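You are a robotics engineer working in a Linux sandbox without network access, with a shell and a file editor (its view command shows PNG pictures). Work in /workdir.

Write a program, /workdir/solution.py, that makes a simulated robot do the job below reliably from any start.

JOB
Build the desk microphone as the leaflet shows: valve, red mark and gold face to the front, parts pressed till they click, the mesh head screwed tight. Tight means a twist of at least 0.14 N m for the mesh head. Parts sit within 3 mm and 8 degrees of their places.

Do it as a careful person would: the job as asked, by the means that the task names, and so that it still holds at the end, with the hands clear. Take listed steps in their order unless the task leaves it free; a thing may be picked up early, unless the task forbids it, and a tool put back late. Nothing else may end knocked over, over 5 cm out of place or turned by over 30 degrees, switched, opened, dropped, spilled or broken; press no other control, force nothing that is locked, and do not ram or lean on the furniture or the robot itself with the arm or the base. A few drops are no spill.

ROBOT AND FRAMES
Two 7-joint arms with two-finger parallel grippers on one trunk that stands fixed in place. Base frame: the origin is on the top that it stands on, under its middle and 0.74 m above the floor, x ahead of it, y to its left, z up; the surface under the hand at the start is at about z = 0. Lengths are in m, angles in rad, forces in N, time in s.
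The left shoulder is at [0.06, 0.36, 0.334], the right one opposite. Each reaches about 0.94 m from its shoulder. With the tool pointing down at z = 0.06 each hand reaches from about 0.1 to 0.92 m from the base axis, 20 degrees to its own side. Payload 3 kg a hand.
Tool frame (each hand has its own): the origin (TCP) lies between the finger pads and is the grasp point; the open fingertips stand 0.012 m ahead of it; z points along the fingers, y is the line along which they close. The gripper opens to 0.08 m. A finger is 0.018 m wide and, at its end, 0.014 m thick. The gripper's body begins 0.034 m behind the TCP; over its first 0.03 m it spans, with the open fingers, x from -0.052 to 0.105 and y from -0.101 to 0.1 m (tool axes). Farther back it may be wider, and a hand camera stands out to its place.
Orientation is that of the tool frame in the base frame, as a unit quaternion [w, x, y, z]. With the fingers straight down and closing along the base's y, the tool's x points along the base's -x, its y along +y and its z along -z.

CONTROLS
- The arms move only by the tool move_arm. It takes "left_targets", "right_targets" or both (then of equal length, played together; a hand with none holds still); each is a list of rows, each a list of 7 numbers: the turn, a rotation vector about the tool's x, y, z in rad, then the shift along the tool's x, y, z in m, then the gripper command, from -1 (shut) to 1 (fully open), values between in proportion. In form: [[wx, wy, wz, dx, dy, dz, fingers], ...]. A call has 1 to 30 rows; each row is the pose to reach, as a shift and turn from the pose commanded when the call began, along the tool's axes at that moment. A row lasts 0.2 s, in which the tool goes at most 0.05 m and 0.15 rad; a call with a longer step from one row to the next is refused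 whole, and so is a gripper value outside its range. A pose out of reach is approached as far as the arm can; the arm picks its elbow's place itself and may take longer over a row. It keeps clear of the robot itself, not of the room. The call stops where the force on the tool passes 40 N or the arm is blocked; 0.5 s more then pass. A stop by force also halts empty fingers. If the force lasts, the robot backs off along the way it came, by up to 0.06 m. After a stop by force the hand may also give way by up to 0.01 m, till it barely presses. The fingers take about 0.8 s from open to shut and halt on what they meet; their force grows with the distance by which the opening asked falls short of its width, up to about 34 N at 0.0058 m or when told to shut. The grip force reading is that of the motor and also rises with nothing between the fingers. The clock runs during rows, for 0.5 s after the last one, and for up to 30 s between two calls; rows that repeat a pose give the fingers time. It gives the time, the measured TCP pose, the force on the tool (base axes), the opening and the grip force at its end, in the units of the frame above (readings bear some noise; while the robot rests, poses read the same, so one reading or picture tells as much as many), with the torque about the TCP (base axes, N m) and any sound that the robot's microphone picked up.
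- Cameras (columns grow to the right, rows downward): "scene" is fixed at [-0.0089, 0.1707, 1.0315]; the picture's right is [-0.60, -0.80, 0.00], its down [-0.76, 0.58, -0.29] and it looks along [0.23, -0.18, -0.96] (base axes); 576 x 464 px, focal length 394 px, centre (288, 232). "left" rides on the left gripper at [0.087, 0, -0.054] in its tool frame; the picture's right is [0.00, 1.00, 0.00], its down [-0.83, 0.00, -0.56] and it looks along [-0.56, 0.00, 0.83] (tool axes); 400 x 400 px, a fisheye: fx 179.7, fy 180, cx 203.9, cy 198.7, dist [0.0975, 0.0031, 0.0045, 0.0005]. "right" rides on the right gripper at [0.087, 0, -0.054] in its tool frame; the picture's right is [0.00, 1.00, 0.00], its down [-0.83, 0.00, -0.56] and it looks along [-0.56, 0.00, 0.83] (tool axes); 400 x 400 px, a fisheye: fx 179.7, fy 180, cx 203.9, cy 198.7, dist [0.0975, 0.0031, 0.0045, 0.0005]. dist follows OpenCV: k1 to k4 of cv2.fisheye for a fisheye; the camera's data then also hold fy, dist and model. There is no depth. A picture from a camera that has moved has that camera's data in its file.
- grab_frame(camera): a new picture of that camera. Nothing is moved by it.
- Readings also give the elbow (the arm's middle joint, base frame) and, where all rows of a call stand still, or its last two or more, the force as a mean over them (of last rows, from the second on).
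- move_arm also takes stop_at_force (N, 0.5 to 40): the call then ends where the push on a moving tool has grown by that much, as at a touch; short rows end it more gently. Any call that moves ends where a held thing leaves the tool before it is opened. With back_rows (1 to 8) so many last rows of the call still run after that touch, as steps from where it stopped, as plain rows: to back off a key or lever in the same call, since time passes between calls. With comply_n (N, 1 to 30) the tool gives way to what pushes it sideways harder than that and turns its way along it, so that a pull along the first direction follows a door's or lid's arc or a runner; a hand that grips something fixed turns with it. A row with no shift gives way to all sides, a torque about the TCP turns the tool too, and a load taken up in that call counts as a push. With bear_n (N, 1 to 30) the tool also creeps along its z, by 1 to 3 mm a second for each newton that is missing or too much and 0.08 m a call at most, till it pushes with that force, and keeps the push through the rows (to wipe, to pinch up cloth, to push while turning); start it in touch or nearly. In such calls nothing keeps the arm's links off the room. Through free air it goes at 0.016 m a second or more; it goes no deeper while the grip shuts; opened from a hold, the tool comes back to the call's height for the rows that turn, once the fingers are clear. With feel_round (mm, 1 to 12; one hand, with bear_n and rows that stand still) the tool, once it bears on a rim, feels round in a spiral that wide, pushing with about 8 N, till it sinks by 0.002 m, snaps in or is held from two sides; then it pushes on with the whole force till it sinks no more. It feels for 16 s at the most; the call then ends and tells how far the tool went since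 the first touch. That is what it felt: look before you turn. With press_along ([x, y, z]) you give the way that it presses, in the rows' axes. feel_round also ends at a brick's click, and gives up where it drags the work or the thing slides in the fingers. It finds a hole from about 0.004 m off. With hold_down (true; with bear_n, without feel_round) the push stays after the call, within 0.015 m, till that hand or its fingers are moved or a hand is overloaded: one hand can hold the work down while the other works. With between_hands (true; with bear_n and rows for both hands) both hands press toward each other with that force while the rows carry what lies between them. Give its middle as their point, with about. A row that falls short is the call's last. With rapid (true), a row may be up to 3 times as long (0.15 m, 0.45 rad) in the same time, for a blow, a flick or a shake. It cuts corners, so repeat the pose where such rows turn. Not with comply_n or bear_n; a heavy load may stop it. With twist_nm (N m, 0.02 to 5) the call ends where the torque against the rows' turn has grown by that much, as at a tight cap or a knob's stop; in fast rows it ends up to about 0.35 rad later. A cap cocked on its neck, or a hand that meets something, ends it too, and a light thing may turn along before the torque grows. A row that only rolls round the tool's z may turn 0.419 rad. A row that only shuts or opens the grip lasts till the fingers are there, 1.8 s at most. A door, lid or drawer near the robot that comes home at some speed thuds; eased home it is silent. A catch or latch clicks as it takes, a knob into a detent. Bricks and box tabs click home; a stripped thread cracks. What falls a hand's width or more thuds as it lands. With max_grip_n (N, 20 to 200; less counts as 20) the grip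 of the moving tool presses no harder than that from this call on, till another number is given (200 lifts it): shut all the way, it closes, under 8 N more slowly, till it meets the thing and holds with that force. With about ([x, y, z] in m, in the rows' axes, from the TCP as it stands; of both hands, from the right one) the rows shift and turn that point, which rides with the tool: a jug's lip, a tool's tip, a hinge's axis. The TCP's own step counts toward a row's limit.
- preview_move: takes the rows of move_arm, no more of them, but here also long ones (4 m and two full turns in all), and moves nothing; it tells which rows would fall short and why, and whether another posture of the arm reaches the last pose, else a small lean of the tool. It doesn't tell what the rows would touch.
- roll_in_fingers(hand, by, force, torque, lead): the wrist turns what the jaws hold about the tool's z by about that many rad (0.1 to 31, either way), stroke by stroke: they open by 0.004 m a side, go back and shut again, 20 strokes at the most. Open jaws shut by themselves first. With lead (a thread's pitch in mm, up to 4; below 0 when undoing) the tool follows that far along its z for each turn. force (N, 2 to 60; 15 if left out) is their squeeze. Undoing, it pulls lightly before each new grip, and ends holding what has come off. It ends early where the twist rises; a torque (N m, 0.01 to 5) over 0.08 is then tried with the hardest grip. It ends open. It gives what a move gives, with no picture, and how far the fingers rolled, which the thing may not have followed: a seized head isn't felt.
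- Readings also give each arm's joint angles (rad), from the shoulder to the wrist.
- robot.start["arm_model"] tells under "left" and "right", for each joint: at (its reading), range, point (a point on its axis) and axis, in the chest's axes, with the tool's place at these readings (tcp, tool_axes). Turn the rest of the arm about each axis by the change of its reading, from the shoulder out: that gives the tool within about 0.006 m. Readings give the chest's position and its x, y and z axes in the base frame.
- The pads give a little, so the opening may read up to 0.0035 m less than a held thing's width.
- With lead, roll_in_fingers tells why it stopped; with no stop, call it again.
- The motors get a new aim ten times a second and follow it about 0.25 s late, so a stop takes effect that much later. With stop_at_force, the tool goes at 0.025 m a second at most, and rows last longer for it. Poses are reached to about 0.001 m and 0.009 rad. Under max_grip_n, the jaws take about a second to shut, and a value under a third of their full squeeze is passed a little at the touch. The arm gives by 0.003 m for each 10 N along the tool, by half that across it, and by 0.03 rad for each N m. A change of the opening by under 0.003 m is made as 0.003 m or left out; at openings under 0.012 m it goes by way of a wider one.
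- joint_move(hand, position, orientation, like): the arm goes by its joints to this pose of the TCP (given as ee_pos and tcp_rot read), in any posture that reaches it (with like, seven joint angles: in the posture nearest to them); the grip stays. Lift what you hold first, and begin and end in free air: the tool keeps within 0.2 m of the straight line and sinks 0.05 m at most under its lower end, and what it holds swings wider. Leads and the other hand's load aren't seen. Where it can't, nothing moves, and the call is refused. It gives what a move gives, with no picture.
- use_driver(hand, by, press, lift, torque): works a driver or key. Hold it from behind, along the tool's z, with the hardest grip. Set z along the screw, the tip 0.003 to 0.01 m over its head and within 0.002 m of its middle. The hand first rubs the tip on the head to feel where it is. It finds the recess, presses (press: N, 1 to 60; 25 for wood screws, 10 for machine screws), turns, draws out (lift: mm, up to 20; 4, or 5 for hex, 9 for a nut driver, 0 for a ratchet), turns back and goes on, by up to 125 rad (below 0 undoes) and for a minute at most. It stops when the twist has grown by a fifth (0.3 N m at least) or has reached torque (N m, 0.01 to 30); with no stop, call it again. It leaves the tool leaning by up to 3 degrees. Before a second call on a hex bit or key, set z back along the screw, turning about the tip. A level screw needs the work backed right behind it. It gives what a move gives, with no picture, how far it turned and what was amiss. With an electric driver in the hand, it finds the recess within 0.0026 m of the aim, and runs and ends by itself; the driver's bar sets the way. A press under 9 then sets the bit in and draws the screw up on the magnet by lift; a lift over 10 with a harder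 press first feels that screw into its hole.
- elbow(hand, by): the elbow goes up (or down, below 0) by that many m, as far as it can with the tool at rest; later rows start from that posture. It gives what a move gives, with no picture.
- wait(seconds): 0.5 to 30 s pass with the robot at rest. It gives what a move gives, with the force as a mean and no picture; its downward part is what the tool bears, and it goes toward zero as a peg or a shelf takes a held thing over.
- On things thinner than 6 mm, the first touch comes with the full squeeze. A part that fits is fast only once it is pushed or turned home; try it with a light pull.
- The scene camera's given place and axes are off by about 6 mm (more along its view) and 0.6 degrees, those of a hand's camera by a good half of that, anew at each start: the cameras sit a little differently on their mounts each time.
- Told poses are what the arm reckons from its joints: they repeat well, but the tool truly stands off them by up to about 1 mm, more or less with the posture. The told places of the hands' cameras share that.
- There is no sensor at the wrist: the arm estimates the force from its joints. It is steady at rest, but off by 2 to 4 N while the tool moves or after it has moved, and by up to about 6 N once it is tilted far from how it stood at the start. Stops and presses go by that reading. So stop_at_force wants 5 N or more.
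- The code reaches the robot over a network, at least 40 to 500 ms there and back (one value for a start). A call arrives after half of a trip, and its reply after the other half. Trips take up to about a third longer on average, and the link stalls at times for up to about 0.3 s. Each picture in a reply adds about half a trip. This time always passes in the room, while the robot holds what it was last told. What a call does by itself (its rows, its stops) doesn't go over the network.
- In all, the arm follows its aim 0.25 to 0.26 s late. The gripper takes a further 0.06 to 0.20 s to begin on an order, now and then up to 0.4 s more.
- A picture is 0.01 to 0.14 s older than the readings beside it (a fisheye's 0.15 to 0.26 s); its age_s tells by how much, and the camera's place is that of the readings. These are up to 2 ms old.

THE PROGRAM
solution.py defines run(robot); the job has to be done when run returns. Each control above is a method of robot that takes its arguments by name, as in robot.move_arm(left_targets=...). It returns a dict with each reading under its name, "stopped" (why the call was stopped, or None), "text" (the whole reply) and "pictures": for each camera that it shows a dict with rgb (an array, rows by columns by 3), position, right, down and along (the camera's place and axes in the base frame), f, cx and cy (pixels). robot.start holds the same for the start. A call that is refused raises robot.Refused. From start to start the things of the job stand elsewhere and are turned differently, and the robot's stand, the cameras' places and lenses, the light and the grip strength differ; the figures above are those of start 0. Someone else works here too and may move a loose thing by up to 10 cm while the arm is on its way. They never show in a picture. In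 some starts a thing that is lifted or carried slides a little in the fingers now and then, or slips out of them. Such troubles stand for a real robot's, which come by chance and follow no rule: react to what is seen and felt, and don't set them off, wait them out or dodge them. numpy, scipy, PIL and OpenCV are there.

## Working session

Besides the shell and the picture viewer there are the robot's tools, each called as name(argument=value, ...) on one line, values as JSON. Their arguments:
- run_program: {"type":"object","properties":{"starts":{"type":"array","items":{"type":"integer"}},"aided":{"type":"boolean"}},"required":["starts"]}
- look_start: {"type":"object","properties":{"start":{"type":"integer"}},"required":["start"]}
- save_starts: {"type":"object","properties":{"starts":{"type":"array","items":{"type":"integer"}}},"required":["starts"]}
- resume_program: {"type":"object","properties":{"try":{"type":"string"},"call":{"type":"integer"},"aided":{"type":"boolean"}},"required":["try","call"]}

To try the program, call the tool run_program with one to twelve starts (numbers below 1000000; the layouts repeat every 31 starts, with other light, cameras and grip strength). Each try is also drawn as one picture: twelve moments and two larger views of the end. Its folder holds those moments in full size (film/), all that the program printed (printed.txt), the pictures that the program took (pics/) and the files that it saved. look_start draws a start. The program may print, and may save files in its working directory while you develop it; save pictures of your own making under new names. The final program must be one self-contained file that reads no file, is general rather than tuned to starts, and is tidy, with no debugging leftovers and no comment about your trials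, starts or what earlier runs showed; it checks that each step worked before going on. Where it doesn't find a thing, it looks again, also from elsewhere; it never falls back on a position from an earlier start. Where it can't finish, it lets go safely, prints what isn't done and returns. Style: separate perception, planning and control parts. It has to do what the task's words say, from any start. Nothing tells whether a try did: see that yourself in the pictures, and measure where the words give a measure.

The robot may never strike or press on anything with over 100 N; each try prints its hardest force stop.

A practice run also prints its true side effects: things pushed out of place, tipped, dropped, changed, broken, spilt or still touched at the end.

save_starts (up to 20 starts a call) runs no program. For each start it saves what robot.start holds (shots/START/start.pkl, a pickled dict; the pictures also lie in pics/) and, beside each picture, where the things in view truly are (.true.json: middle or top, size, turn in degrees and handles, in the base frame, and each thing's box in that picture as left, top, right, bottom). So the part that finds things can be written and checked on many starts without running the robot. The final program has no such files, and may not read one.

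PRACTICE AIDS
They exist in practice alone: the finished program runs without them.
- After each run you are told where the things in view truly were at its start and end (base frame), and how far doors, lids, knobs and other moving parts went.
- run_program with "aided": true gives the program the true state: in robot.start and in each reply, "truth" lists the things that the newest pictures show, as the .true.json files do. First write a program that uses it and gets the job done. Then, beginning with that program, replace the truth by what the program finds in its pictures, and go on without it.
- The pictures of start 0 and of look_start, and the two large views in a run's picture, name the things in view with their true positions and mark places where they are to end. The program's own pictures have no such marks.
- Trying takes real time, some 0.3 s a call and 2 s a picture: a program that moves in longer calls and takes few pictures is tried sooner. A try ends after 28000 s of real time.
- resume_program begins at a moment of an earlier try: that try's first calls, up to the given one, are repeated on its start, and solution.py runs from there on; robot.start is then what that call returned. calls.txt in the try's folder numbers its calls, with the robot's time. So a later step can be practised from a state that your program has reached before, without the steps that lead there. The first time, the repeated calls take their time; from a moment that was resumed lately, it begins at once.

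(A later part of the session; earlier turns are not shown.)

```bash
cd /workdir && wc -l src/* && cat src/0_head.py src/1_geometry.py src/2_kit.py
```

```text
   26 src/0_head.py
  215 src/1_geometry.py
  116 src/2_kit.py
  254 src/3_perception.py
  364 src/4_planning.py
  122 src/5_control.py
  396 src/6_job.py
 1493 total
"""Builds the desk microphone of the leaflet with a two-armed robot.

The file has six parts:
  geometry    poses and simple solids
  the kit     shape, grip and seat of every part, in the leaflet's order
  perception  finds the parts in pictures and fits their shapes to the edges seen
  planning    arm postures, clearances, grips and routes
  control     the robot's calls, as moves of one hand
  the job     fetch, align, press and check, part by part

Lengths are in metres, except in the tables of solids, which are in millimetres.
A thing's own frame has its origin in the middle of its underside, x to its back and z up.
"""
import copy
import itertools
import math
from dataclasses import dataclass, field
from functools import cached_property

import cv2
import numpy as np
from scipy.spatial.transform import Rotation

MM = 1e-3
UP = np.array([0.0, 0.0, 1.0])
HANDS = ("left", "right")
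# ======================================================================================
# Geometry
# ======================================================================================

def pose(position=(0, 0, 0), turn=(0, 0, 0)):
    """A 4 x 4 pose from a position and a rotation vector."""
    matrix = np.eye(4)
    matrix[:3, :3] = Rotation.from_rotvec(turn).as_matrix()
    matrix[:3, 3] = position
    return matrix


def standing(x, y, yaw=0.0, z=0.0):
    return pose((x, y, z), (0, 0, yaw))


def raised(matrix, height):
    return pose(UP * height) @ matrix


def nudged(matrix, change):
    """The pose shifted by change[:3] and turned about its origin by change[3:], in outer axes."""
    result = pose(turn=change[3:]) @ matrix
    result[:3, 3] = matrix[:3, 3] + change[:3]
    return result


def inverse(matrix):
    return np.linalg.inv(matrix)


def carried(matrix, points):
    return points @ matrix[:3, :3].T + matrix[:3, 3]


def turn_of(matrix):
    return Rotation.from_matrix(matrix[:3, :3]).as_rotvec()


def yaw_of(matrix):
    return math.atan2(matrix[1, 0], matrix[0, 0])


def lean_of(matrix):
    return math.acos(np.clip(matrix[2, 2], -1, 1))


def upright(matrix, height=0.0):
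    """The pose stood straight, turned about the point at that height on its z axis."""
    x, y, _ = carried(matrix, UP * height)
    return standing(x, y, yaw_of(matrix), matrix[2, 3])


def wrapped(angle):
    return (angle + math.pi) % (2 * math.pi) - math.pi


def length(vectors):
    return np.linalg.norm(vectors, axis=-1)


def unit(vectors):
    return vectors / (length(vectors)[..., None] + 1e-12)


def excess_distance(excess):
    """Signed distance from a solid, given how far points lie beyond each pair of its faces."""
    return length(np.maximum(excess, 0)) + np.minimum(excess.max(-1), 0)


def slab_span(start, step, half):
    """The stretch of the lines start + t * step that lies within +-half."""
    step = np.where(np.abs(step) < 1e-12, 1e-12, step)
    ends = (-half - start) / step, (half - start) / step
    return np.minimum(*ends), np.maximum(*ends)


def circle_span(start, step, radius):
    """The stretch of the plane lines start + t * step that lies within a circle."""
    a = (step ** 2).sum(-1) + 1e-18
    middle = -(start * step).sum(-1) / a
    square = middle ** 2 - ((start ** 2).sum(-1) - radius ** 2) / a
    half = np.sqrt(np.maximum(square, 0))
    return middle - half, middle + half


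class Solid:
    def moved(self, change):
        solid = copy.copy(self)
        solid.pose = change @ self.pose
        return solid


class Round(Solid):
    """A cylinder or tube from z0 to z1 along the z of its frame, its top rim rounded by bevel.

    show names the edges that pictures show well: t top rim, b bottom rim, s sides, h upper rim
    of the hole. With o, only those stretches of the rims count that lie on the outline.
    """

    def __init__(self, x, y, z0, z1, radius, hole=0, bevel=0, show="", frame=np.eye(4)):
        self.pose = frame @ pose((x * MM, y * MM, (z0 + z1) / 2 * MM))
        self.half, self.radius, self.hole = (z1 - z0) / 2 * MM, radius * MM, hole * MM
        self.bevel, self.show = bevel * MM, show
        self.extent = np.array([self.radius, self.radius, self.half])

    def distance(self, points):
        points = (points - self.pose[:3, 3]) @ self.pose[:3, :3]
        reach = np.hypot(points[..., 0], points[..., 1]) - self.radius
        return excess_distance(np.stack([reach, np.abs(points[..., 2]) - self.half], -1))

    def hides(self, points, eye, grow):
        start = (points - self.pose[:3, 3]) @ self.pose[:3, :3]
        step = (eye - points) @ self.pose[:3, :3]
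        grow -= 0.3 * self.bevel
        near, far = circle_span(start[:, :2], step[:, :2], self.radius + grow)
        low, high = slab_span(start[:, 2], step[:, 2], max(self.half + grow, 0))
        near, far = np.maximum(np.maximum(near, low), 0), np.minimum(np.minimum(far, high), 1)
        if not self.hole:
            return near < far
        hole_near, hole_far = circle_span(start[:, :2], step[:, :2], self.hole - grow)
        return (near < far) & ((near < hole_near) | (far > hole_far))

    def edges(self, eye, spacing):
        """Points on the edges as seen from eye, and the edges' directions there."""
        eye = (eye - self.pose[:3, 3]) @ self.pose[:3, :3]
        points, directions = [np.zeros((0, 3))], [np.zeros((0, 3))]
        rims = {"t": (1, self.radius, self.bevel), "b": (-1, self.radius, 0), "h": (1, self.hole, 0)}
        for end, radius, bevel in (rims[name] for name in self.show if name in rims):
            angle = np.linspace(0, 2 * math.pi, max(12, int(2 * math.pi * radius / spacing)), endpoint=False)
            radial = np.stack([np.cos(angle), np.sin(angle), 0 * angle], 1)
            core, along = radial * (radius - bevel) + UP * end * (self.half - bevel), np.cross(UP, radial)
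            outward = unit(np.cross(along, eye - core))
            outward *= np.sign((outward * (radial + UP * end)).sum(1))[:, None]
            kept = ((outward * radial).sum(1) > 0) & (outward[:, 2] * end > 0) | ("o" not in self.show)
            points.append((core + outward * bevel)[kept])
            directions.append(along[kept])
        if "s" in self.show and length(eye[:2]) > 1.2 * self.radius:
            heights = (spread(self.half - self.bevel / 2, spacing) - self.bevel / 2)[:, None] * UP
            for side in (1, -1):
                angle = math.atan2(eye[1], eye[0]) + side * math.acos(self.radius / length(eye[:2]))
                points.append(heights + self.radius * np.array([math.cos(angle), math.sin(angle), 0]))
                directions.append(np.tile(UP, (len(heights), 1)))
        return carried(self.pose, np.vstack(points)), np.vstack(directions) @ self.pose[:3, :3].T


class Block(Solid):
    """A box of given depth (x) and width (y) from z0 to z1, its edges rounded by bevel.

    show names the edges that pictures show well: t top, b bottom, s upright ones.
    With o, only those of them count that lie on the box's outline.
    """

    def __init__(self, x, y, z0, z1, depth, width, bevel=0, show="", frame=np.eye(4)):
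        self.pose = frame @ pose((x * MM, y * MM, (z0 + z1) / 2 * MM))
        self.half, self.bevel, self.show = np.array([depth, width, z1 - z0]) / 2 * MM, bevel * MM, show
        self.extent = self.half

    def distance(self, points):
        return excess_distance(np.abs((points - self.pose[:3, 3]) @ self.pose[:3, :3]) - self.half)

    def hides(self, points, eye, grow):
        start = (points - self.pose[:3, 3]) @ self.pose[:3, :3]
        half = np.maximum(self.half + grow - 0.3 * self.bevel, 0)
        near, far = slab_span(start, (eye - points) @ self.pose[:3, :3], half)
        return np.maximum(near.max(1), 0) < np.minimum(far.min(1), 1)

    def edges(self, eye, spacing):
        """Points on the edges as seen from eye, and the edges' directions there."""
        eye = (eye - self.pose[:3, 3]) @ self.pose[:3, :3]
        core = self.half - self.bevel
        points, directions = [np.zeros((0, 3))], [np.zeros((0, 3))]
        for along, (a, b) in enumerate(((1, 2), (0, 2), (0, 1))):
            for side_a, side_b in ((1, 1), (1, -1), (-1, 1), (-1, -1)):
                faces_seen = int(side_a * eye[a] > self.half[a]) + int(side_b * eye[b] > self.half[b])
                name = "s" if along == 2 else "t" if side_b > 0 else "b"
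                if name not in self.show or faces_seen == 0 or ("o" in self.show and faces_seen == 2):
                    continue
                direction = np.eye(3)[along]
                line = spread(core[along], spacing)[:, None] * direction
                line[:, a], line[:, b] = side_a * core[a], side_b * core[b]
                outward = unit(np.cross(direction, eye - line))
                outward *= np.sign(outward[:, a] * side_a + outward[:, b] * side_b)[:, None]
                points.append(line + outward * self.bevel)
                directions.append(np.tile(direction, (len(line), 1)))
        return carried(self.pose, np.vstack(points)), np.vstack(directions) @ self.pose[:3, :3].T


def spread(half, spacing):
    """Evenly spaced places within +-half that keep away from both ends."""
    count = max(1, round(2 * half / spacing))
    return np.linspace(-half, half, count + 2)[1:-1]


@dataclass
class Body:
    """Solids that move together."""
    solids: list
    pose: np.ndarray = field(default_factory=lambda: np.eye(4))

    def distance(self, points):
        points = carried(inverse(self.pose), points)
        return np.min([solid.distance(points) for solid in self.solids], 0)

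    def bounds(self):
        """The lowest and the highest corner of a box around the body, in the outer axes."""
        poses = [self.pose @ solid.pose for solid in self.solids]
        middles = np.array([place[:3, 3] for place in poses])
        halves = np.array([np.abs(place[:3, :3]) @ solid.extent for place, solid in zip(poses, self.solids)])
        return (middles - halves).min(0), (middles + halves).max(0)

    def hides(self, points, eye, grow):
        into = inverse(self.pose)
        points, eye = carried(into, points), carried(into, eye)
        return np.any([solid.hides(points, eye, grow) for solid in self.solids], 0)
# ======================================================================================
# The kit
# ======================================================================================

FACING = pose(turn=(0, math.pi / 2, 0))  # for solids whose axis runs from front to back
ANY_SIDE = tuple(range(0, 360, 15))


@dataclass(frozen=True, eq=False)
class Thing:
    name: str
    solids: list                 # the first one gives its plan
    colour: tuple = ()           # light, warmth and greenness against the bench, each with its spread
    levels: tuple = (0,)         # heights at which that colour fills its plan (mm)
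    keyed: bool = False          # whether its turn about z matters
    yaws: tuple = (0,)           # the turns in which its plan is looked for (degrees)

    def at(self, place):
        return Body(self.solids, place)


@dataclass(frozen=True, eq=False)
class Part(Thing):
    seat: tuple = (0, 0, 0)      # its place when home, in the foot's frame (mm)
    entry: float = 0             # how far above the seat it meets what takes it (mm)
    grip: tuple = (0, 0, 0)      # where the fingers hold it (mm)
    width: float = 0             # its width there (mm)
    headings: tuple = ANY_SIDE   # from where the hand may take it (degrees)
    clicks: bool = True          # whether a latch takes it when it is home
    slot: tuple = ()             # its place in the rack's frame (mm), if it stands there


BENCH_COLOUR = ((0.03, 0.2), (-0.01, 0.06), (0, 0.012))

FOOT = Thing("foot", [
    Block(0, 0, 0, 28, 124.5, 151.7, bevel=4, show="to"), Round(38, 54, 27, 28.2, 16, show="t"),
    Round(38, 54, 28, 35, 6, show="sb"), Round(12, 0, 28, 38, 10.4, show="ts"), Block(12, 0, 38, 50, 10, 10),
    Block(-47, 0, 28, 44, 16, 16, show="t"), Round(-40, 54, 28, 44, 2.5), Round(-40, -54, 28, 44, 2.5)],
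    colour=((-0.38, 0.3), (-0.57, 0.08), (-0.01, 0.015)), levels=(28,), keyed=True, yaws=tuple(range(-90, 90, 6)))
LEAFLET = Thing("leaflet", [
    Block(-82, 0, -1, 0, 29, 420), Block(70, 0, 0, 265, 50, 420),
    Block(1, 0, 0, 300, 2, 420, show="tbso", frame=pose((-96.5 * MM, 0, 0), (0, math.radians(28), 0)))],
    colour=((0.25, 0.25), (-0.32, 0.06), (-0.02, 0.015)), keyed=True, yaws=tuple(range(-45, 46, 3)))
RACK = Thing("rack", [Block(0, 0, 0, 20, 48, 260, bevel=1, show="to")], keyed=True)

RING = Part(
    "damper ring", [Round(0, 0, 0, 9.7, 25.1, hole=11.6, show="tbsh")],
    colour=((-0.1, 0.35), (0.74, 0.25), (0.02, 0.04)), levels=(9,),
    seat=(12, 0, 28), entry=22, grip=(0, 0, 14), width=50, clicks=False)
CAN = Part(
    "transformer can", [Round(0, 0, 0, 31, 15), Round(0, 0, 31, 32, 14.1, show="t"), Round(0, 0, 12, 24, 15.15, show="tbs")],
    colour=((-0.1, 0.55), (-0.36, 0.12), (-0.025, 0.03)), levels=(31,),
    seat=(38, 54, 28.5), entry=8, grip=(0, 0, 24), width=30)
FRAME = Part(
    "frame", [Round(0, 0, 0, 18.5, 26.9, show="tbso"), Round(0, 0, 18, 22.7, 24.3, show="to"),
              Round(-12, 0, 22, 29.4, 9.9, hole=4.8, show="th"),
              Block(6, 19.5, 24, 82, 8, 5.5, show="so"), Block(6, -19.5, 24, 82, 8, 5.5, show="so")],
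    colour=((-0.1, 0.45), (-0.25, 0.1), (0.005, 0.02)), levels=(22,), keyed=True,
    seat=(12, 0, 38), entry=12, grip=(6, 0, 68), width=45, headings=(0, 180))
BOARD = Part(
    "green board", [Block(0, 0, 0, 56.3, 1.6, 39.7, show="tso"), Block(3.5, 0, 15, 35, 5.5, 27)],
    colour=((-0.85, 0.35), (-0.2, 0.3), (0.5, 0.17)), levels=(40,), keyed=True,
    seat=(18, 0, 61), entry=60, grip=(0, 0, 50), width=1.6, headings=(90, 270), clicks=False, slot=(0, 95, 8))
VALVE = Part(
    "glass valve", [Round(0, 0, 14, 44, 9.5, bevel=8, show="tso"), Round(0, 0, 7.7, 14.4, 9.5, show="tbs"),
                    Round(0, 0, 0, 8, 4.5)],
    colour=((-0.25, 0.35), (-0.23, 0.12), (-0.02, 0.015)), levels=(30,),
    seat=(0, 0, 61), entry=7, grip=(0, 0, 36), width=19, slot=(0, 30, 15))
SLEEVE = Part(
    "body sleeve", [Round(0, 0, 0, 69.9, 27.15, hole=25.05, show="tbsh")],
    colour=((-0.2, 0.3), (-0.08, 0.07), (0.025, 0.015)), levels=(5, 65),
    seat=(12, 0, 56), entry=64, grip=(0, 0, 58), width=54, clicks=False)
PLATE = Part(
    "head plate", [Round(0, 0, 6.4, 16.5, 26.7, show="tbso"), Round(0, 0, 0, 6, 24.5), Round(0, 0, 15, 21.2, 23.5, show="t"),
                   Block(0, 0, 20, 21.3, 4, 9, show="t"), Block(-17.5, 0, 20, 21.3, 9, 6.5, show="t")],
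    colour=((-0.85, 0.35), (-0.41, 0.09), (-0.05, 0.025)), levels=(17,), keyed=True,
    seat=(12, 0, 120), entry=6, grip=(0, 0, 19), width=54)
CAPSULE = Part(
    "gold capsule", [Round(-33.6, 0, -6.1, 5.9, 15.9, show="tbs", frame=FACING),
                     Round(-33.6, 0, -6.15, -6.1, 12.1, show="b", frame=FACING),
                     Block(0, 0, 8, 18, 9.4, 15.4, show="so"), Block(0, 0, 0, 8, 3.6, 8.6)],
    colour=((-0.2, 0.45), (0.4, 0.3), (0.14, 0.08)), levels=(34,), keyed=True,
    seat=(12, 0, 133), entry=8, grip=(0, 0, 38), width=12, headings=(90, 270), slot=(0, -25, 12))
HEAD = Part(
    "mesh head", [Round(0, 0, 9, 62.5, 26.2, bevel=11, show="tso"), Round(0, 0, 0, 8.6, 27.1, show="tbs")],
    colour=((-0.3, 0.45), (-0.3, 0.15), (-0.035, 0.015)), levels=(15, 52),
    seat=(12, 0, 139.5), entry=44, grip=(0, 0, 45), width=54, clicks=False)
KNOBS = [Part(
    f"{label} knob", [Round(0, 0, 0, 16.6, 11.1, bevel=1.3, show="tbso"), Round(0, 0, 16, 17, 7.8, show="t")],
    colour=((0.15, 0.35), (0, 0.25), (0.07, 0.06)), levels=(16,),
    seat=(-40, side, 30), entry=14, grip=(0, 0, 16), width=22) for label, side in (("gain", 54), ("phones", -54))]
SCREEN = Part(
    "pop screen", [Round(-137.8, 0, -2.8, 2.8, 34.7, show="tbso", frame=FACING), Block(0, 0, 76.5, 103, 10.5, 12.5, show="sbo"),
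                   Block(0, 0, 15, 17.5, 12, 12.5, show="t"), Block(0, 0, 0, 76, 3.6, 3.8, show="so")],
    colour=((-1.25, 0.35), (-0.33, 0.12), (-0.04, 0.025)), levels=(138,), keyed=True,
    seat=(-47, 0, 29), entry=15, grip=(0, 0, 160), width=5.5, headings=(90, 270), slot=(0, -100, 5))

STEPS = [RING, CAN, FRAME, BOARD, VALVE, SLEEVE, PLATE, CAPSULE, HEAD, *KNOBS, SCREEN]
RED_MARK = np.array([-17.5, 0, 21]) * MM  # on the plate

# The walls and the other jobs on the bench, in the frame of the rack, which is screwed down.
ROOM = [Block(85, -455, 0, 1500, 1500, 200), Block(515, 305, 0, 1500, 200, 2000), Round(-60, 748, 0, 70, 68),
        Block(-15, 955, 0, 200, 400, 200), Block(285, 925, 0, 270, 300, 300)]

MAST = Body([Round(0, 0, 0, 85, 45), Round(-15, 0, 0, 1100, 22, frame=pose(turn=(0, -0.1, 0)))])
MAST_BRACKET = Body([Block(-15, 0, 87, 105, 170, 54)])
ARM_BASES = Body([solid for side in (360, -360)
                  for solid in (Round(60, side, 0, 333, 70), Block(15, side, 0, 60, 190, 180))])
CAMERA = pose((0.087, 0, -0.054)) @ pose(turn=(0, -math.radians(34), 0)) @ pose(turn=(0, 0, math.pi / 2))


def gripper_solids(gap):
    side = gap / 2 / MM
    return [Block(0, 0, -100, -34, 44, 204)] + [
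        Block(0, sign * (side + out), z0, z1, depth, width) for sign in (1, -1)
        for out, z0, z1, depth, width in ((7, -8, 12, 18, 14), (15, -34, -6, 21, 24))]
```

```bash
cd /workdir && cat src/5_control.py src/6_job.py | head -c 29000
```

```text
# ======================================================================================
# Control
# ======================================================================================

REFUSED = "the robot refused the move"


class Trouble(Exception):
    """A step went wrong in a way that calls for a fresh look and another try."""


class Rig:
    """The robot and its latest readings."""

    def __init__(self, robot):
        self.robot, self.readings = robot, robot.start
        self.clicks = 0  # latches heard to take, less those heard to come loose
        self.arms = {hand: Arm(self, hand) for hand in HANDS}

    def call(self, control, **arguments):
        self.readings = getattr(self.robot, control)(**arguments)
        sounds = " ".join(line for line in self.readings["text"].splitlines() if line.startswith("heard"))
        self.clicks += sounds.count("snap") - sounds.count("pop")
        return self.readings

    def picture(self, camera):
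        self.call("wait", seconds=0.5)
        return self.robot.grab_frame(camera=camera)["pictures"][camera]


class Arm:
    """One arm. aim is the tool pose last commanded, which the robot holds to within its friction."""

    def __init__(self, rig, hand):
        self.rig, self.hand = rig, hand
        self.aim, self.opening = self.tool, self.gap
        self.mount = np.eye(4)  # takes the camera's told pose to its true one
        self.load = None        # the held body, in the tool's frame

    def reading(self, name):
        return self.rig.readings[f"{self.hand}_{name}"]

    @property
    def tool(self):
        w, x, y, z = self.reading("tcp_rot")
        return pose(self.reading("ee_pos"), Rotation.from_quat([x, y, z, w]).as_rotvec())

    @property
    def joints(self):
        return np.array(self.reading("joint angles"))

    @property
    def gap(self):
        return self.reading("finger_gap")

    @property
    def force(self):
        return np.array(self.reading("wrist_force"))

    def row(self, tool):
        change = inverse(self.aim) @ tool
        fingers = min(1.0, max(-1.0, self.opening / 0.04 - 1))
        return [*map(float, turn_of(change)), *map(float, change[:3, 3]), fingers]

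    def play(self, tools, **options):
        """Runs one call through tool poses. Returns why it stopped, or None."""
        reply = self.rig.call("move_arm", **{f"{self.hand}_targets": [self.row(t) for t in tools]}, **options)
        self.aim = self.tool if reply["stopped"] else tools[-1]
        return reply["stopped"]

    def move(self, goal, speed=0.15, dwell=0, **options):
        """Moves the tool straight to a pose. Returns why it stopped, or None."""
        start = self.aim
        shift, turn = goal[:3, 3] - start[:3, 3], turn_of(goal @ inverse(start))
        count = max(1, math.ceil(length(shift) / (0.2 * speed)), math.ceil(length(turn) / 0.12))
        tools = [nudged(start, np.concatenate([shift, turn]) * k / count) for k in range(1, count + 1)]
        tools += [goal] * dwell
        for first in range(0, len(tools), 30):
            if stopped := self.play(tools[first:first + 30], **options):
                return stopped
        return None

    def fingers(self, opening, **options):
        self.opening = opening
        return self.play([self.aim], **options)

    def bear(self, force, rows=5, **options):
        """Presses straight down with a force, the aim following the tool. Returns why it stopped, or None."""
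        stopped = self.play([self.aim] * rows, bear_n=force, press_along=(-self.aim[2, :3]).tolist(), **options)
        self.aim = self.tool
        return stopped

    def swing(self, joints):
        """Moves by the joints to a posture. Returns why it stopped, or None."""
        tool = arm_frames(self.hand, joints)[TOOL]
        x, y, z, w = Rotation.from_matrix(tool[:3, :3]).as_quat().tolist()
        try:
            reply = self.rig.call("joint_move", hand=self.hand, position=tool[:3, 3].tolist(),
                                  orientation=[w, x, y, z], like=np.asarray(joints).tolist())
        except self.rig.robot.Refused:
            note('refused', hand=self.hand, start=self.joints, goal=joints, other=self.rig.arms[other_hand(self.hand)].joints)  #DEV
            return REFUSED
        self.aim = self.tool if reply["stopped"] else tool
        return reply["stopped"]

    def follow(self, path):
        """Moves through postures. Returns why it stopped, or None."""
        for goal in path:
            for leg in direct_legs(self.hand, self.joints, goal):
                stopped = self.swing(leg)
                if stopped == REFUSED:
                    steps = np.linspace(self.joints, leg, 5)[1:]
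                    stopped = next(filter(None, map(self.swing, steps)), None)
                if stopped:
                    return stopped
        return None

    def look(self, blockers=()):
        """A fresh view from this hand's camera."""
        picture = self.rig.picture(self.hand)
        gripper = Body(gripper_solids(self.gap), self.tool)
        return View(picture, self.mount, [gripper, MAST, MAST_BRACKET, ARM_BASES, *blockers])
# ======================================================================================
# The job
# ======================================================================================

LOOSE_PARTS = [SLEEVE, HEAD, PLATE, RING, FRAME, CAN, *KNOBS]
SURE = 0.6  # a fit with this much support is taken for the thing

# Stand-ins for what has not been found yet.
UNSEEN_PARTS = Body([Block(250, -50, 0, 85, 440, 880)])
UNSEEN_LEAFLET = Body([Block(560, 0, 0, 266, 380, 1200)])
UNSEEN_RACK = Body([Block(315, -400, 0, 180, 60, 220), *(solid.moved(standing(0.315, -0.255)) for solid in ROOM)])

OVERVIEWS = [{"right": (0.24, -0.22), "left": (0.24, 0.18)}, {"right": (0.27, -0.32), "left": (0.27, 0.02)}]
CALIBRATION_LOOKS = ((0.19, 0, 25, 20), (0.19, 70, 25, 25), (0.17, 140, 20, 15), (0.23, 70, 10, 5),
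                     (0.17, -30, 35, 30), (0.2, 105, 15, 15), (0.2, 35, 30, 10), (0.22, -60, 20, 20))
SEARCH_SPOTS = [np.array([x, y, 0.02]) for x in (0.16, 0.34) for y in (0.22, -0.04, -0.3)]
PRESS_FORCES = (11, 15, 18, 21, 24, 27)
HEAD_TORQUE = 0.3
HEAD_PITCH = 1.5


class Bench:
    """What is known of the things on the bench."""

    def __init__(self):
        self.places, self.fitted, self.held = {}, [], None

    def seat(self, part):
        return self.places[FOOT] @ pose(np.array(part.seat) * MM)

    def move(self, thing, place):
        """Notes a thing's new place; the foot takes the fitted parts along."""
        if thing is FOOT:
            for part in self.fitted:
                self.places[part] = place @ inverse(self.places[FOOT]) @ self.places[part]
        self.places[thing] = place

    def missing(self):
        return [part for part in STEPS if part not in self.places and part is not self.held]

    def bodies(self, *without):
        return [thing.at(place) for thing, place in self.places.items() if thing not in without]

    def obstacles_known(self, *without):
        room = Body(ROOM, self.places[RACK]) if RACK in self.places else UNSEEN_RACK
        return self.bodies(*without) + [Body([solid], room.pose) for solid in room.solids]

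    def obstacles(self, *without):
        return self.obstacles_known(*without) + [UNSEEN_LEAFLET] * (LEAFLET not in self.places) + [UNSEEN_PARTS] * bool(self.missing())


class Job:
    def __init__(self, robot):
        self.rig, self.bench = Rig(robot), Bench()
        self.arms = self.rig.arms
        self.clicks_due = 0

    # ---- getting about

    def space(self, arm, without=(), gap=None, other_joints=None):
        other_joints = self.arms[other_hand(arm.hand)].joints if other_joints is None else other_joints
        return Space(arm.hand, self.bench.obstacles(*without), other_joints,
                     arm.opening if gap is None else gap, arm.load)

    def travel(self, arm, posture):
        path = self.space(arm).route(arm.joints, posture)
        if path is None:
            raise Trouble(f"the {arm.hand} arm has no clear way")
        if stopped := arm.follow(path):
            raise Trouble(f"the {arm.hand} arm stopped on its way: {stopped}")

    def rest(self, arm):
        if np.abs(arm.joints - REST_POSTURE).max() > 0.1:
            self.travel(arm, REST_POSTURE)

    def take_turn(self, arm):
        """Clears the bench for one arm."""
        self.rest(self.arms[other_hand(arm.hand)])

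    def reach(self, arm, tool):
        """Goes to a tool pose if it is clear. Returns whether it got there."""
        stroke = best_stroke(self.space(arm), tool, 0, arm.joints)
        if stroke.slack < 0:
            return False
        try:
            self.travel(arm, stroke.posture)
        except Trouble as trouble:
            print(trouble)
            return False
        return True

    # ---- finding things

    def survey(self):
        self.find_landmarks()
        views = [view for arm in self.arms.values() for view in self.calibrate(arm)]
        views += [View(view.picture, self.arms[hand].mount, view.blockers) for hand, view in self.overviews]
        if rack := search_rack(views, [self.fixed_bodies()[0]]):
            self.note_rack(rack.pose)
            log('rack', rack.pose, rack.support)  #DEV
        for view in views:
            view.blockers += self.bench.bodies(RACK, *STEPS)
        for part in LOOSE_PARTS:
            self.locate(part, views)

    def fixed_bodies(self):
        return [MAST, MAST_BRACKET, ARM_BASES]

    def note_rack(self, place):
        self.bench.move(RACK, place)
        for part in STEPS:
            if part.slot:
                self.bench.move(part, in_slot(part, place))

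    def find_landmarks(self):
        """Finds the foot, the leaflet and the rack from high above the bench."""
        self.overviews = []
        for spots in OVERVIEWS:
            for hand, spot in spots.items():
                if self.reach(self.arms[hand], tool_pose((*spot, 0.31), 0)):
                    self.overviews.append((hand, self.arms[hand].look()))
            views = [view for _, view in self.overviews]
            foot, rack = search(views, FOOT, self.fixed_bodies()), search_rack(views, self.fixed_bodies())
            leaflets = colour_peaks(views, LEAFLET, self.fixed_bodies(), 1)
            log('landmarks', *[x for f in (foot, rack) if f for x in (f.pose, f.support)], *(leaflets[0] if leaflets else ()))  #DEV
            if foot and rack and leaflets and min(foot.support, rack.support) > 0.4:
                self.bench.move(FOOT, foot.pose)
                self.bench.move(LEAFLET, leaflets[0][1])
                return self.note_rack(rack.pose)
        raise Trouble("the foot, the rack or the leaflet is not to be seen")

    def calibrate(self, arm):
        """Measures how a hand's camera sits on its mount, from looks at the foot. Returns those views."""
        self.take_turn(arm)
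        foot, views = self.bench.places[FOOT], []
        side = -1 if arm.hand == "left" else 1
        for distance, heading, tilt, ahead in CALIBRATION_LOOKS:
            if len(views) < 5 and self.reach(arm, look_pose(carried(foot, UP * 0.028), distance, side * heading, tilt, ahead)):
                views.append(arm.look())
        loose_mount = freedom(4 * MM, 4 * MM, 4 * MM, 0.007, 0.007, 0.007)
        for solids, reaches in ((FOOT.solids[:1], (12, 8, 6, 4, 3)), (FOOT.solids, (3, 2, 1.5, 1.5))):
            found = fit(views, Body(solids, foot), freedom(4 * MM, 4 * MM, yaw=0.03), loose_mount, reaches)
            foot, arm.mount = found.pose, arm.mount @ found.mount
            views = [View(view.picture, arm.mount, view.blockers) for view in views]
        log('calibrated', arm.hand, arm.mount, 'foot', foot, found.support, len(views))  #DEV
        if len(views) < 4 or found.support < 0.8:
            raise Trouble(f"the {arm.hand} camera's views of the foot do not agree")
        self.bench.move(FOOT, foot)
        return views

    def peek(self, target, earlier=()):
        """A view of a point from near above, away from where the earlier views were taken; None if out of reach."""
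        options = []
        for arm in self.arms.values():
            space = self.space(arm, other_joints=REST_POSTURE)
            for heading, (tilt, ahead) in itertools.product(range(0, 360, 45), ((15, 15), (35, 20))):
                tool = look_pose(target, 0.2, heading, tilt, ahead)
                stroke = best_stroke(space, tool, 0, arm.joints)
                eye = carried(tool, CAMERA[:3, 3])
                repeats = sum(length(view.eye - eye) < 0.08 for view in earlier)
                if stroke.slack >= 0 and not any(body.hides(target[None], eye, 0.01)[0] for body in self.fixed_bodies()):
                    options.append((stroke.cost + 2 * repeats, arm, tool))
        for _, arm, tool in sorted(options, key=lambda option: option[0])[:3]:
            self.take_turn(arm)
            if self.reach(arm, tool):
                return arm.look()
        return None

    def locate(self, thing, views):
        """Finds a standing thing in the views, adding more views until it is sure."""
        spots = list(SEARCH_SPOTS)
        for attempt in range(2 * len(spots)):
            found = search(views, thing, self.fixed_bodies() + self.bench.obstacles_known(thing)) if views else None
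            log('locate', thing.name, *((found.pose, found.support, found.colour) if found else ()))  #DEV
            if found and found.support >= SURE:
                return self.bench.move(thing, found.pose)
            target = carried(found.pose, UP * 0.03) if found and attempt % 2 == 0 else spots[attempt // 2]
            if view := self.peek(target, views):
                views.append(view)
        raise Trouble(f"the {thing.name} is not to be seen")

    def check_things(self, view, target):
        """Notes which of the nearby things someone has moved. Raises Trouble if any was."""
        moved = []
        for thing, place in list(self.bench.places.items()):
            standing_free = thing is FOOT or thing in LOOSE_PARTS and thing not in self.bench.fitted
            if not standing_free or length(place[:3, 3] - view.eye) > 0.3:
                continue
            clear = view.behind(self.bench.bodies(thing))
            found = fit([clear], thing.at(place), freedom(2 * MM, 2 * MM, yaw=0.03 * thing.keyed))
            in_sight = clear.sees(np.mean(thing.at(place).bounds(), 0)[None] * [1, 1, 1])[0] and found.count >= 20
            if thing is target or found.support < 0.5 and in_sight: log('   check', thing.name, found.pose, found.support, found.count)  #DEV
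            if found.support >= 0.5 and thing is target:
                self.bench.move(thing, found.pose)
            elif found.support < 0.35 and in_sight or thing is target:
                moved.append(thing)
        for thing in moved:
            self.relocate(thing, view)
        if moved:
            raise Trouble("moved: " + ", ".join(thing.name for thing in moved))

    def relocate(self, thing, view):
        found = search([view], thing, self.fixed_bodies() + self.bench.obstacles_known(thing))
        log('relocate', thing.name, *((found.pose, found.support, found.colour) if found else ()))  #DEV
        if found and found.support >= SURE:
            self.bench.move(thing, found.pose)
        elif thing is not FOOT:
            del self.bench.places[thing]

    # ---- handling one part

    def plan(self, part):
        best = None
        for arm in self.arms.values():
            spaces = (self.space(arm, (), pick_opening(part), REST_POSTURE),
                      self.space(arm, (part,), release_opening(part), REST_POSTURE))
            bound = best.cost if best else math.inf
            best = plan_transfer(part, self.bench.places[part], self.bench.seat(part), *spaces, bound) or best
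        if best is None:
            raise Trouble(f"neither hand can get at the {part.name}")
        log('plan', part.name, best.hand, 'cost', float(best.cost), 'pitch %.0f' % -math.degrees(math.asin(best.take.low[2, 0])), best.take.posture.round(1), best.set.posture.round(1), 'slack %.0f %.0f' % (best.take.slack * 1000, best.set.slack * 1000))  #DEV
        return best

    def see_standing(self, arm, part):
        """Where the part stands, by a fresh look."""
        view = arm.look()
        note('standing', part=part.name, hand=arm.hand, mount=arm.mount, place=self.bench.places[part])  #DEV
        self.check_things(view, part)
        if part.slot:
            place = self.bench.places[part]
            free = freedom(1.5 * MM, 1.5 * MM, pitch=0.04 if part is BOARD else 0.005, axes=place)
            found = fit([view.behind(self.bench.bodies(part))], part.at(place), free)
            log('   racked', found.pose, found.support, found.count)  #DEV
            if found.support < 0.4:
                raise Trouble(f"the {part.name} is not in the rack")
            return upright(found.pose, 6 * MM)
        return self.bench.places[part]

    def fetch(self, part):
        """Picks a part up. Returns the plan for setting it down."""
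        for lost in self.bench.missing():
            self.locate(lost, [])
        plan = self.plan(part)
        arm = self.arms[plan.hand]
        grip = inverse(self.bench.places[part]) @ plan.take.low
        self.take_turn(arm)
        arm.fingers(pick_opening(part))
        self.travel(arm, plan.take.posture)
        low = self.see_standing(arm, part) @ grip
        try:
            if arm.move(raised(low, 0.03), 0.08) or arm.move(low, 0.025, stop_at_force=10):
                raise Trouble(f"the fingers met something at the {part.name}")
            place = self.see_standing(arm, part)
            log('at grip', inverse(place @ grip) @ arm.tool)  #DEV
            if length((place @ grip - arm.tool)[:2, 3]) > 1 * MM:
                arm.move(pose((place @ grip - arm.tool)[:3, 3]) @ arm.aim, 0.02)
            held = inverse(arm.tool) @ place
            held[1, 3] -= carried(held, np.array(part.grip) * MM)[1]
            arm.fingers(0, max_grip_n=200)
            log('gripped', 'gap %.1f' % (arm.gap * 1000), arm.reading('finger_force'), arm.force, held)  #DEV
            if not self.grips(arm, part):
                raise Trouble(f"the fingers missed the {part.name}")
        except Trouble:
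            arm.fingers(pick_opening(part))
            arm.move(raised(arm.aim, plan.take.height), 0.08)
            raise
        arm.load, self.bench.held = part.at(held), part
        del self.bench.places[part]
        arm.move(raised(low, 0.02), 0.04) or arm.move(raised(low, plan.take.height), 0.1)
        return plan

    def grips(self, arm, part):
        return max(0.5, part.width - 6) < arm.gap / MM < part.width + 2

    def see_load(self, arm, part, view):
        """Checks that the part is still held, and where it sits in the fingers."""
        if not self.grips(arm, part):
            raise Trouble(f"the {part.name} slipped out")
        free = freedom(1.5 * MM, 0.5 * MM, 1 * MM, 0.003, 0.015, 0.003, axes=arm.tool)
        found = fit([view], part.at(arm.tool @ arm.load.pose), free)
        held = inverse(arm.tool) @ found.pose
        log('   load', inverse(arm.load.pose) @ held, found.support, found.count)  #DEV
        note('load', part=part.name, hand=arm.hand, mount=arm.mount, held=arm.load.pose, fit=held)  #DEV

    def align(self, arm, part, planned):
        """The tool pose at which the held part is home, by a fresh look at the part and the foot."""
        view = arm.look()
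        self.see_load(arm, part, view)
        self.check_things(view.behind([part.at(arm.tool @ arm.load.pose)]), FOOT)
        seat = self.bench.seat(part)
        if not part.keyed:
            seat = standing(*seat[:2, 3], yaw_of(planned @ arm.load.pose), seat[2, 3])
        return seat @ inverse(arm.load.pose)

    def insert(self, arm, part, home):
        """Lowers the held part into its place and presses it home."""
        def height():
            return arm.tool[2, 3] - home[2, 3]

        if part.entry > 20:
            arm.move(raised(home, 0.008), 0.015, stop_at_force=6)
        for _ in range(3):
            if not arm.rig.readings["stopped"] or _:
                arm.move(raised(arm.aim, home[2, 3] - arm.aim[2, 3] - 0.005), 0.008, stop_at_force=6)
            log('touch %.1f' % (height() * 1000), arm.force, (arm.tool - home)[:2, 3] * 1000)  #DEV
            if height() < 3.5 * MM:
                break
            arm.bear(9, 1, feel_round=3)
            log('felt %.1f' % (height() * 1000), arm.force, (arm.tool - home)[:2, 3] * 1000)  #DEV
        if height() > 3.5 * MM:
            raise Trouble(f"the {part.name} does not go in")
        due = self.clicks_due + part.clicks
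        for force in PRESS_FORCES:
            if self.rig.clicks >= due and (part.clicks or part is HEAD or force > 15):
                break
            arm.bear(force, comply_n=3)
            log('bear %d %.1f' % (force, height() * 1000), arm.force, (arm.tool - home)[:2, 3] * 1000)  #DEV
        if self.rig.clicks < due:
            raise Trouble(f"the {part.name} does not click")
        self.clicks_due = due

    def set_in(self, part, plan):
        arm = self.arms[plan.hand]
        self.travel(arm, plan.set.posture)
        home = self.align(arm, part, plan.set.low)
        arm.move(raised(home, part.entry * MM + 0.004), 0.05)
        home = self.align(arm, part, home)
        arm.move(raised(home, part.entry * MM + 0.003), 0.02)
        log('before', inverse(raised(home, part.entry * MM + 0.003)) @ arm.tool)  #DEV
        self.insert(arm, part, home)
        arm.fingers(release_opening(part))
        self.bench.places[part] = home @ arm.load.pose
        self.bench.fitted.append(part)
        arm.load = self.bench.held = None
        arm.move(raised(arm.aim, plan.set.height + 0.01), 0.08)
        view = arm.look()  #DEV
        found = fit([view.behind(self.bench.bodies(part))], part.at(self.bench.places[part]), freedom(.001, .001, .002, yaw=0.03 * part.keyed))  #DEV
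        log('after', inverse(self.bench.seat(part)) @ found.pose, found.support, found.count)  #DEV
        note('after', part=part.name, hand=arm.hand, mount=arm.mount, place=self.bench.places[part])  #DEV

    def install(self, part):
        for _ in range(5):
            try:
                plan = self.fetch(part)
                break
            except Trouble as trouble:
                print(trouble)
                log('TROUBLE', trouble)  #DEV
        else:
            raise Trouble(f"the {part.name} could not be picked up")
        self.set_in(part, plan)

    def tighten(self):
        """Screws the head down until it resists."""
        top = self.bench.places[HEAD][:3, 3] + UP * 0.047
        options = [(best_stroke(self.space(arm, (), release_opening(HEAD), REST_POSTURE), tool_pose(top, yaw), 0.04), arm)
                   for arm in self.arms.values() for yaw in np.radians(ANY_SIDE)]
        stroke, arm = min(options, key=lambda option: option[0].cost)
        log('tighten', arm.hand, stroke.posture.round(1), float(stroke.slack * 1000))  #DEV
        self.take_turn(arm)
        arm.fingers(0.07)
        self.travel(arm, stroke.posture)
        self.check_things(arm.look(), FOOT)
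        low = stroke.low.copy()
        low[:2, 3] = self.bench.seat(HEAD)[:2, 3]
        arm.move(low, 0.025, stop_at_force=10)
        turned = 0
        for _ in range(8):
            reply = self.rig.call("roll_in_fingers", hand=arm.hand, by=8, force=15, torque=HEAD_TORQUE, lead=HEAD_PITCH)
            turned += reply["fingers rolled"]
            log('rolled', float(turned), arm.tool, arm.joints.round(1))  #DEV
            if reply["stopped"] and reply["fingers rolled"] < 0.3:
                break
        arm.aim = arm.tool
        arm.fingers(0.07)
        arm.move(raised(arm.aim, 0.05), 0.08)

    def build(self):
        self.survey()
        for part in STEPS:
            log('-----', part.name)  #DEV
            self.install(part)
            if part is HEAD:
                self.tighten()
        for arm in self.arms.values():
            self.rest(arm)


def run(robot):
    job = Job(robot)
    try:
        job.build()
        print("The microphone is built.")
    except Trouble as trouble:
        log('GAVE UP', trouble)  #DEV
        print(f"Gave up: {trouble}")
```

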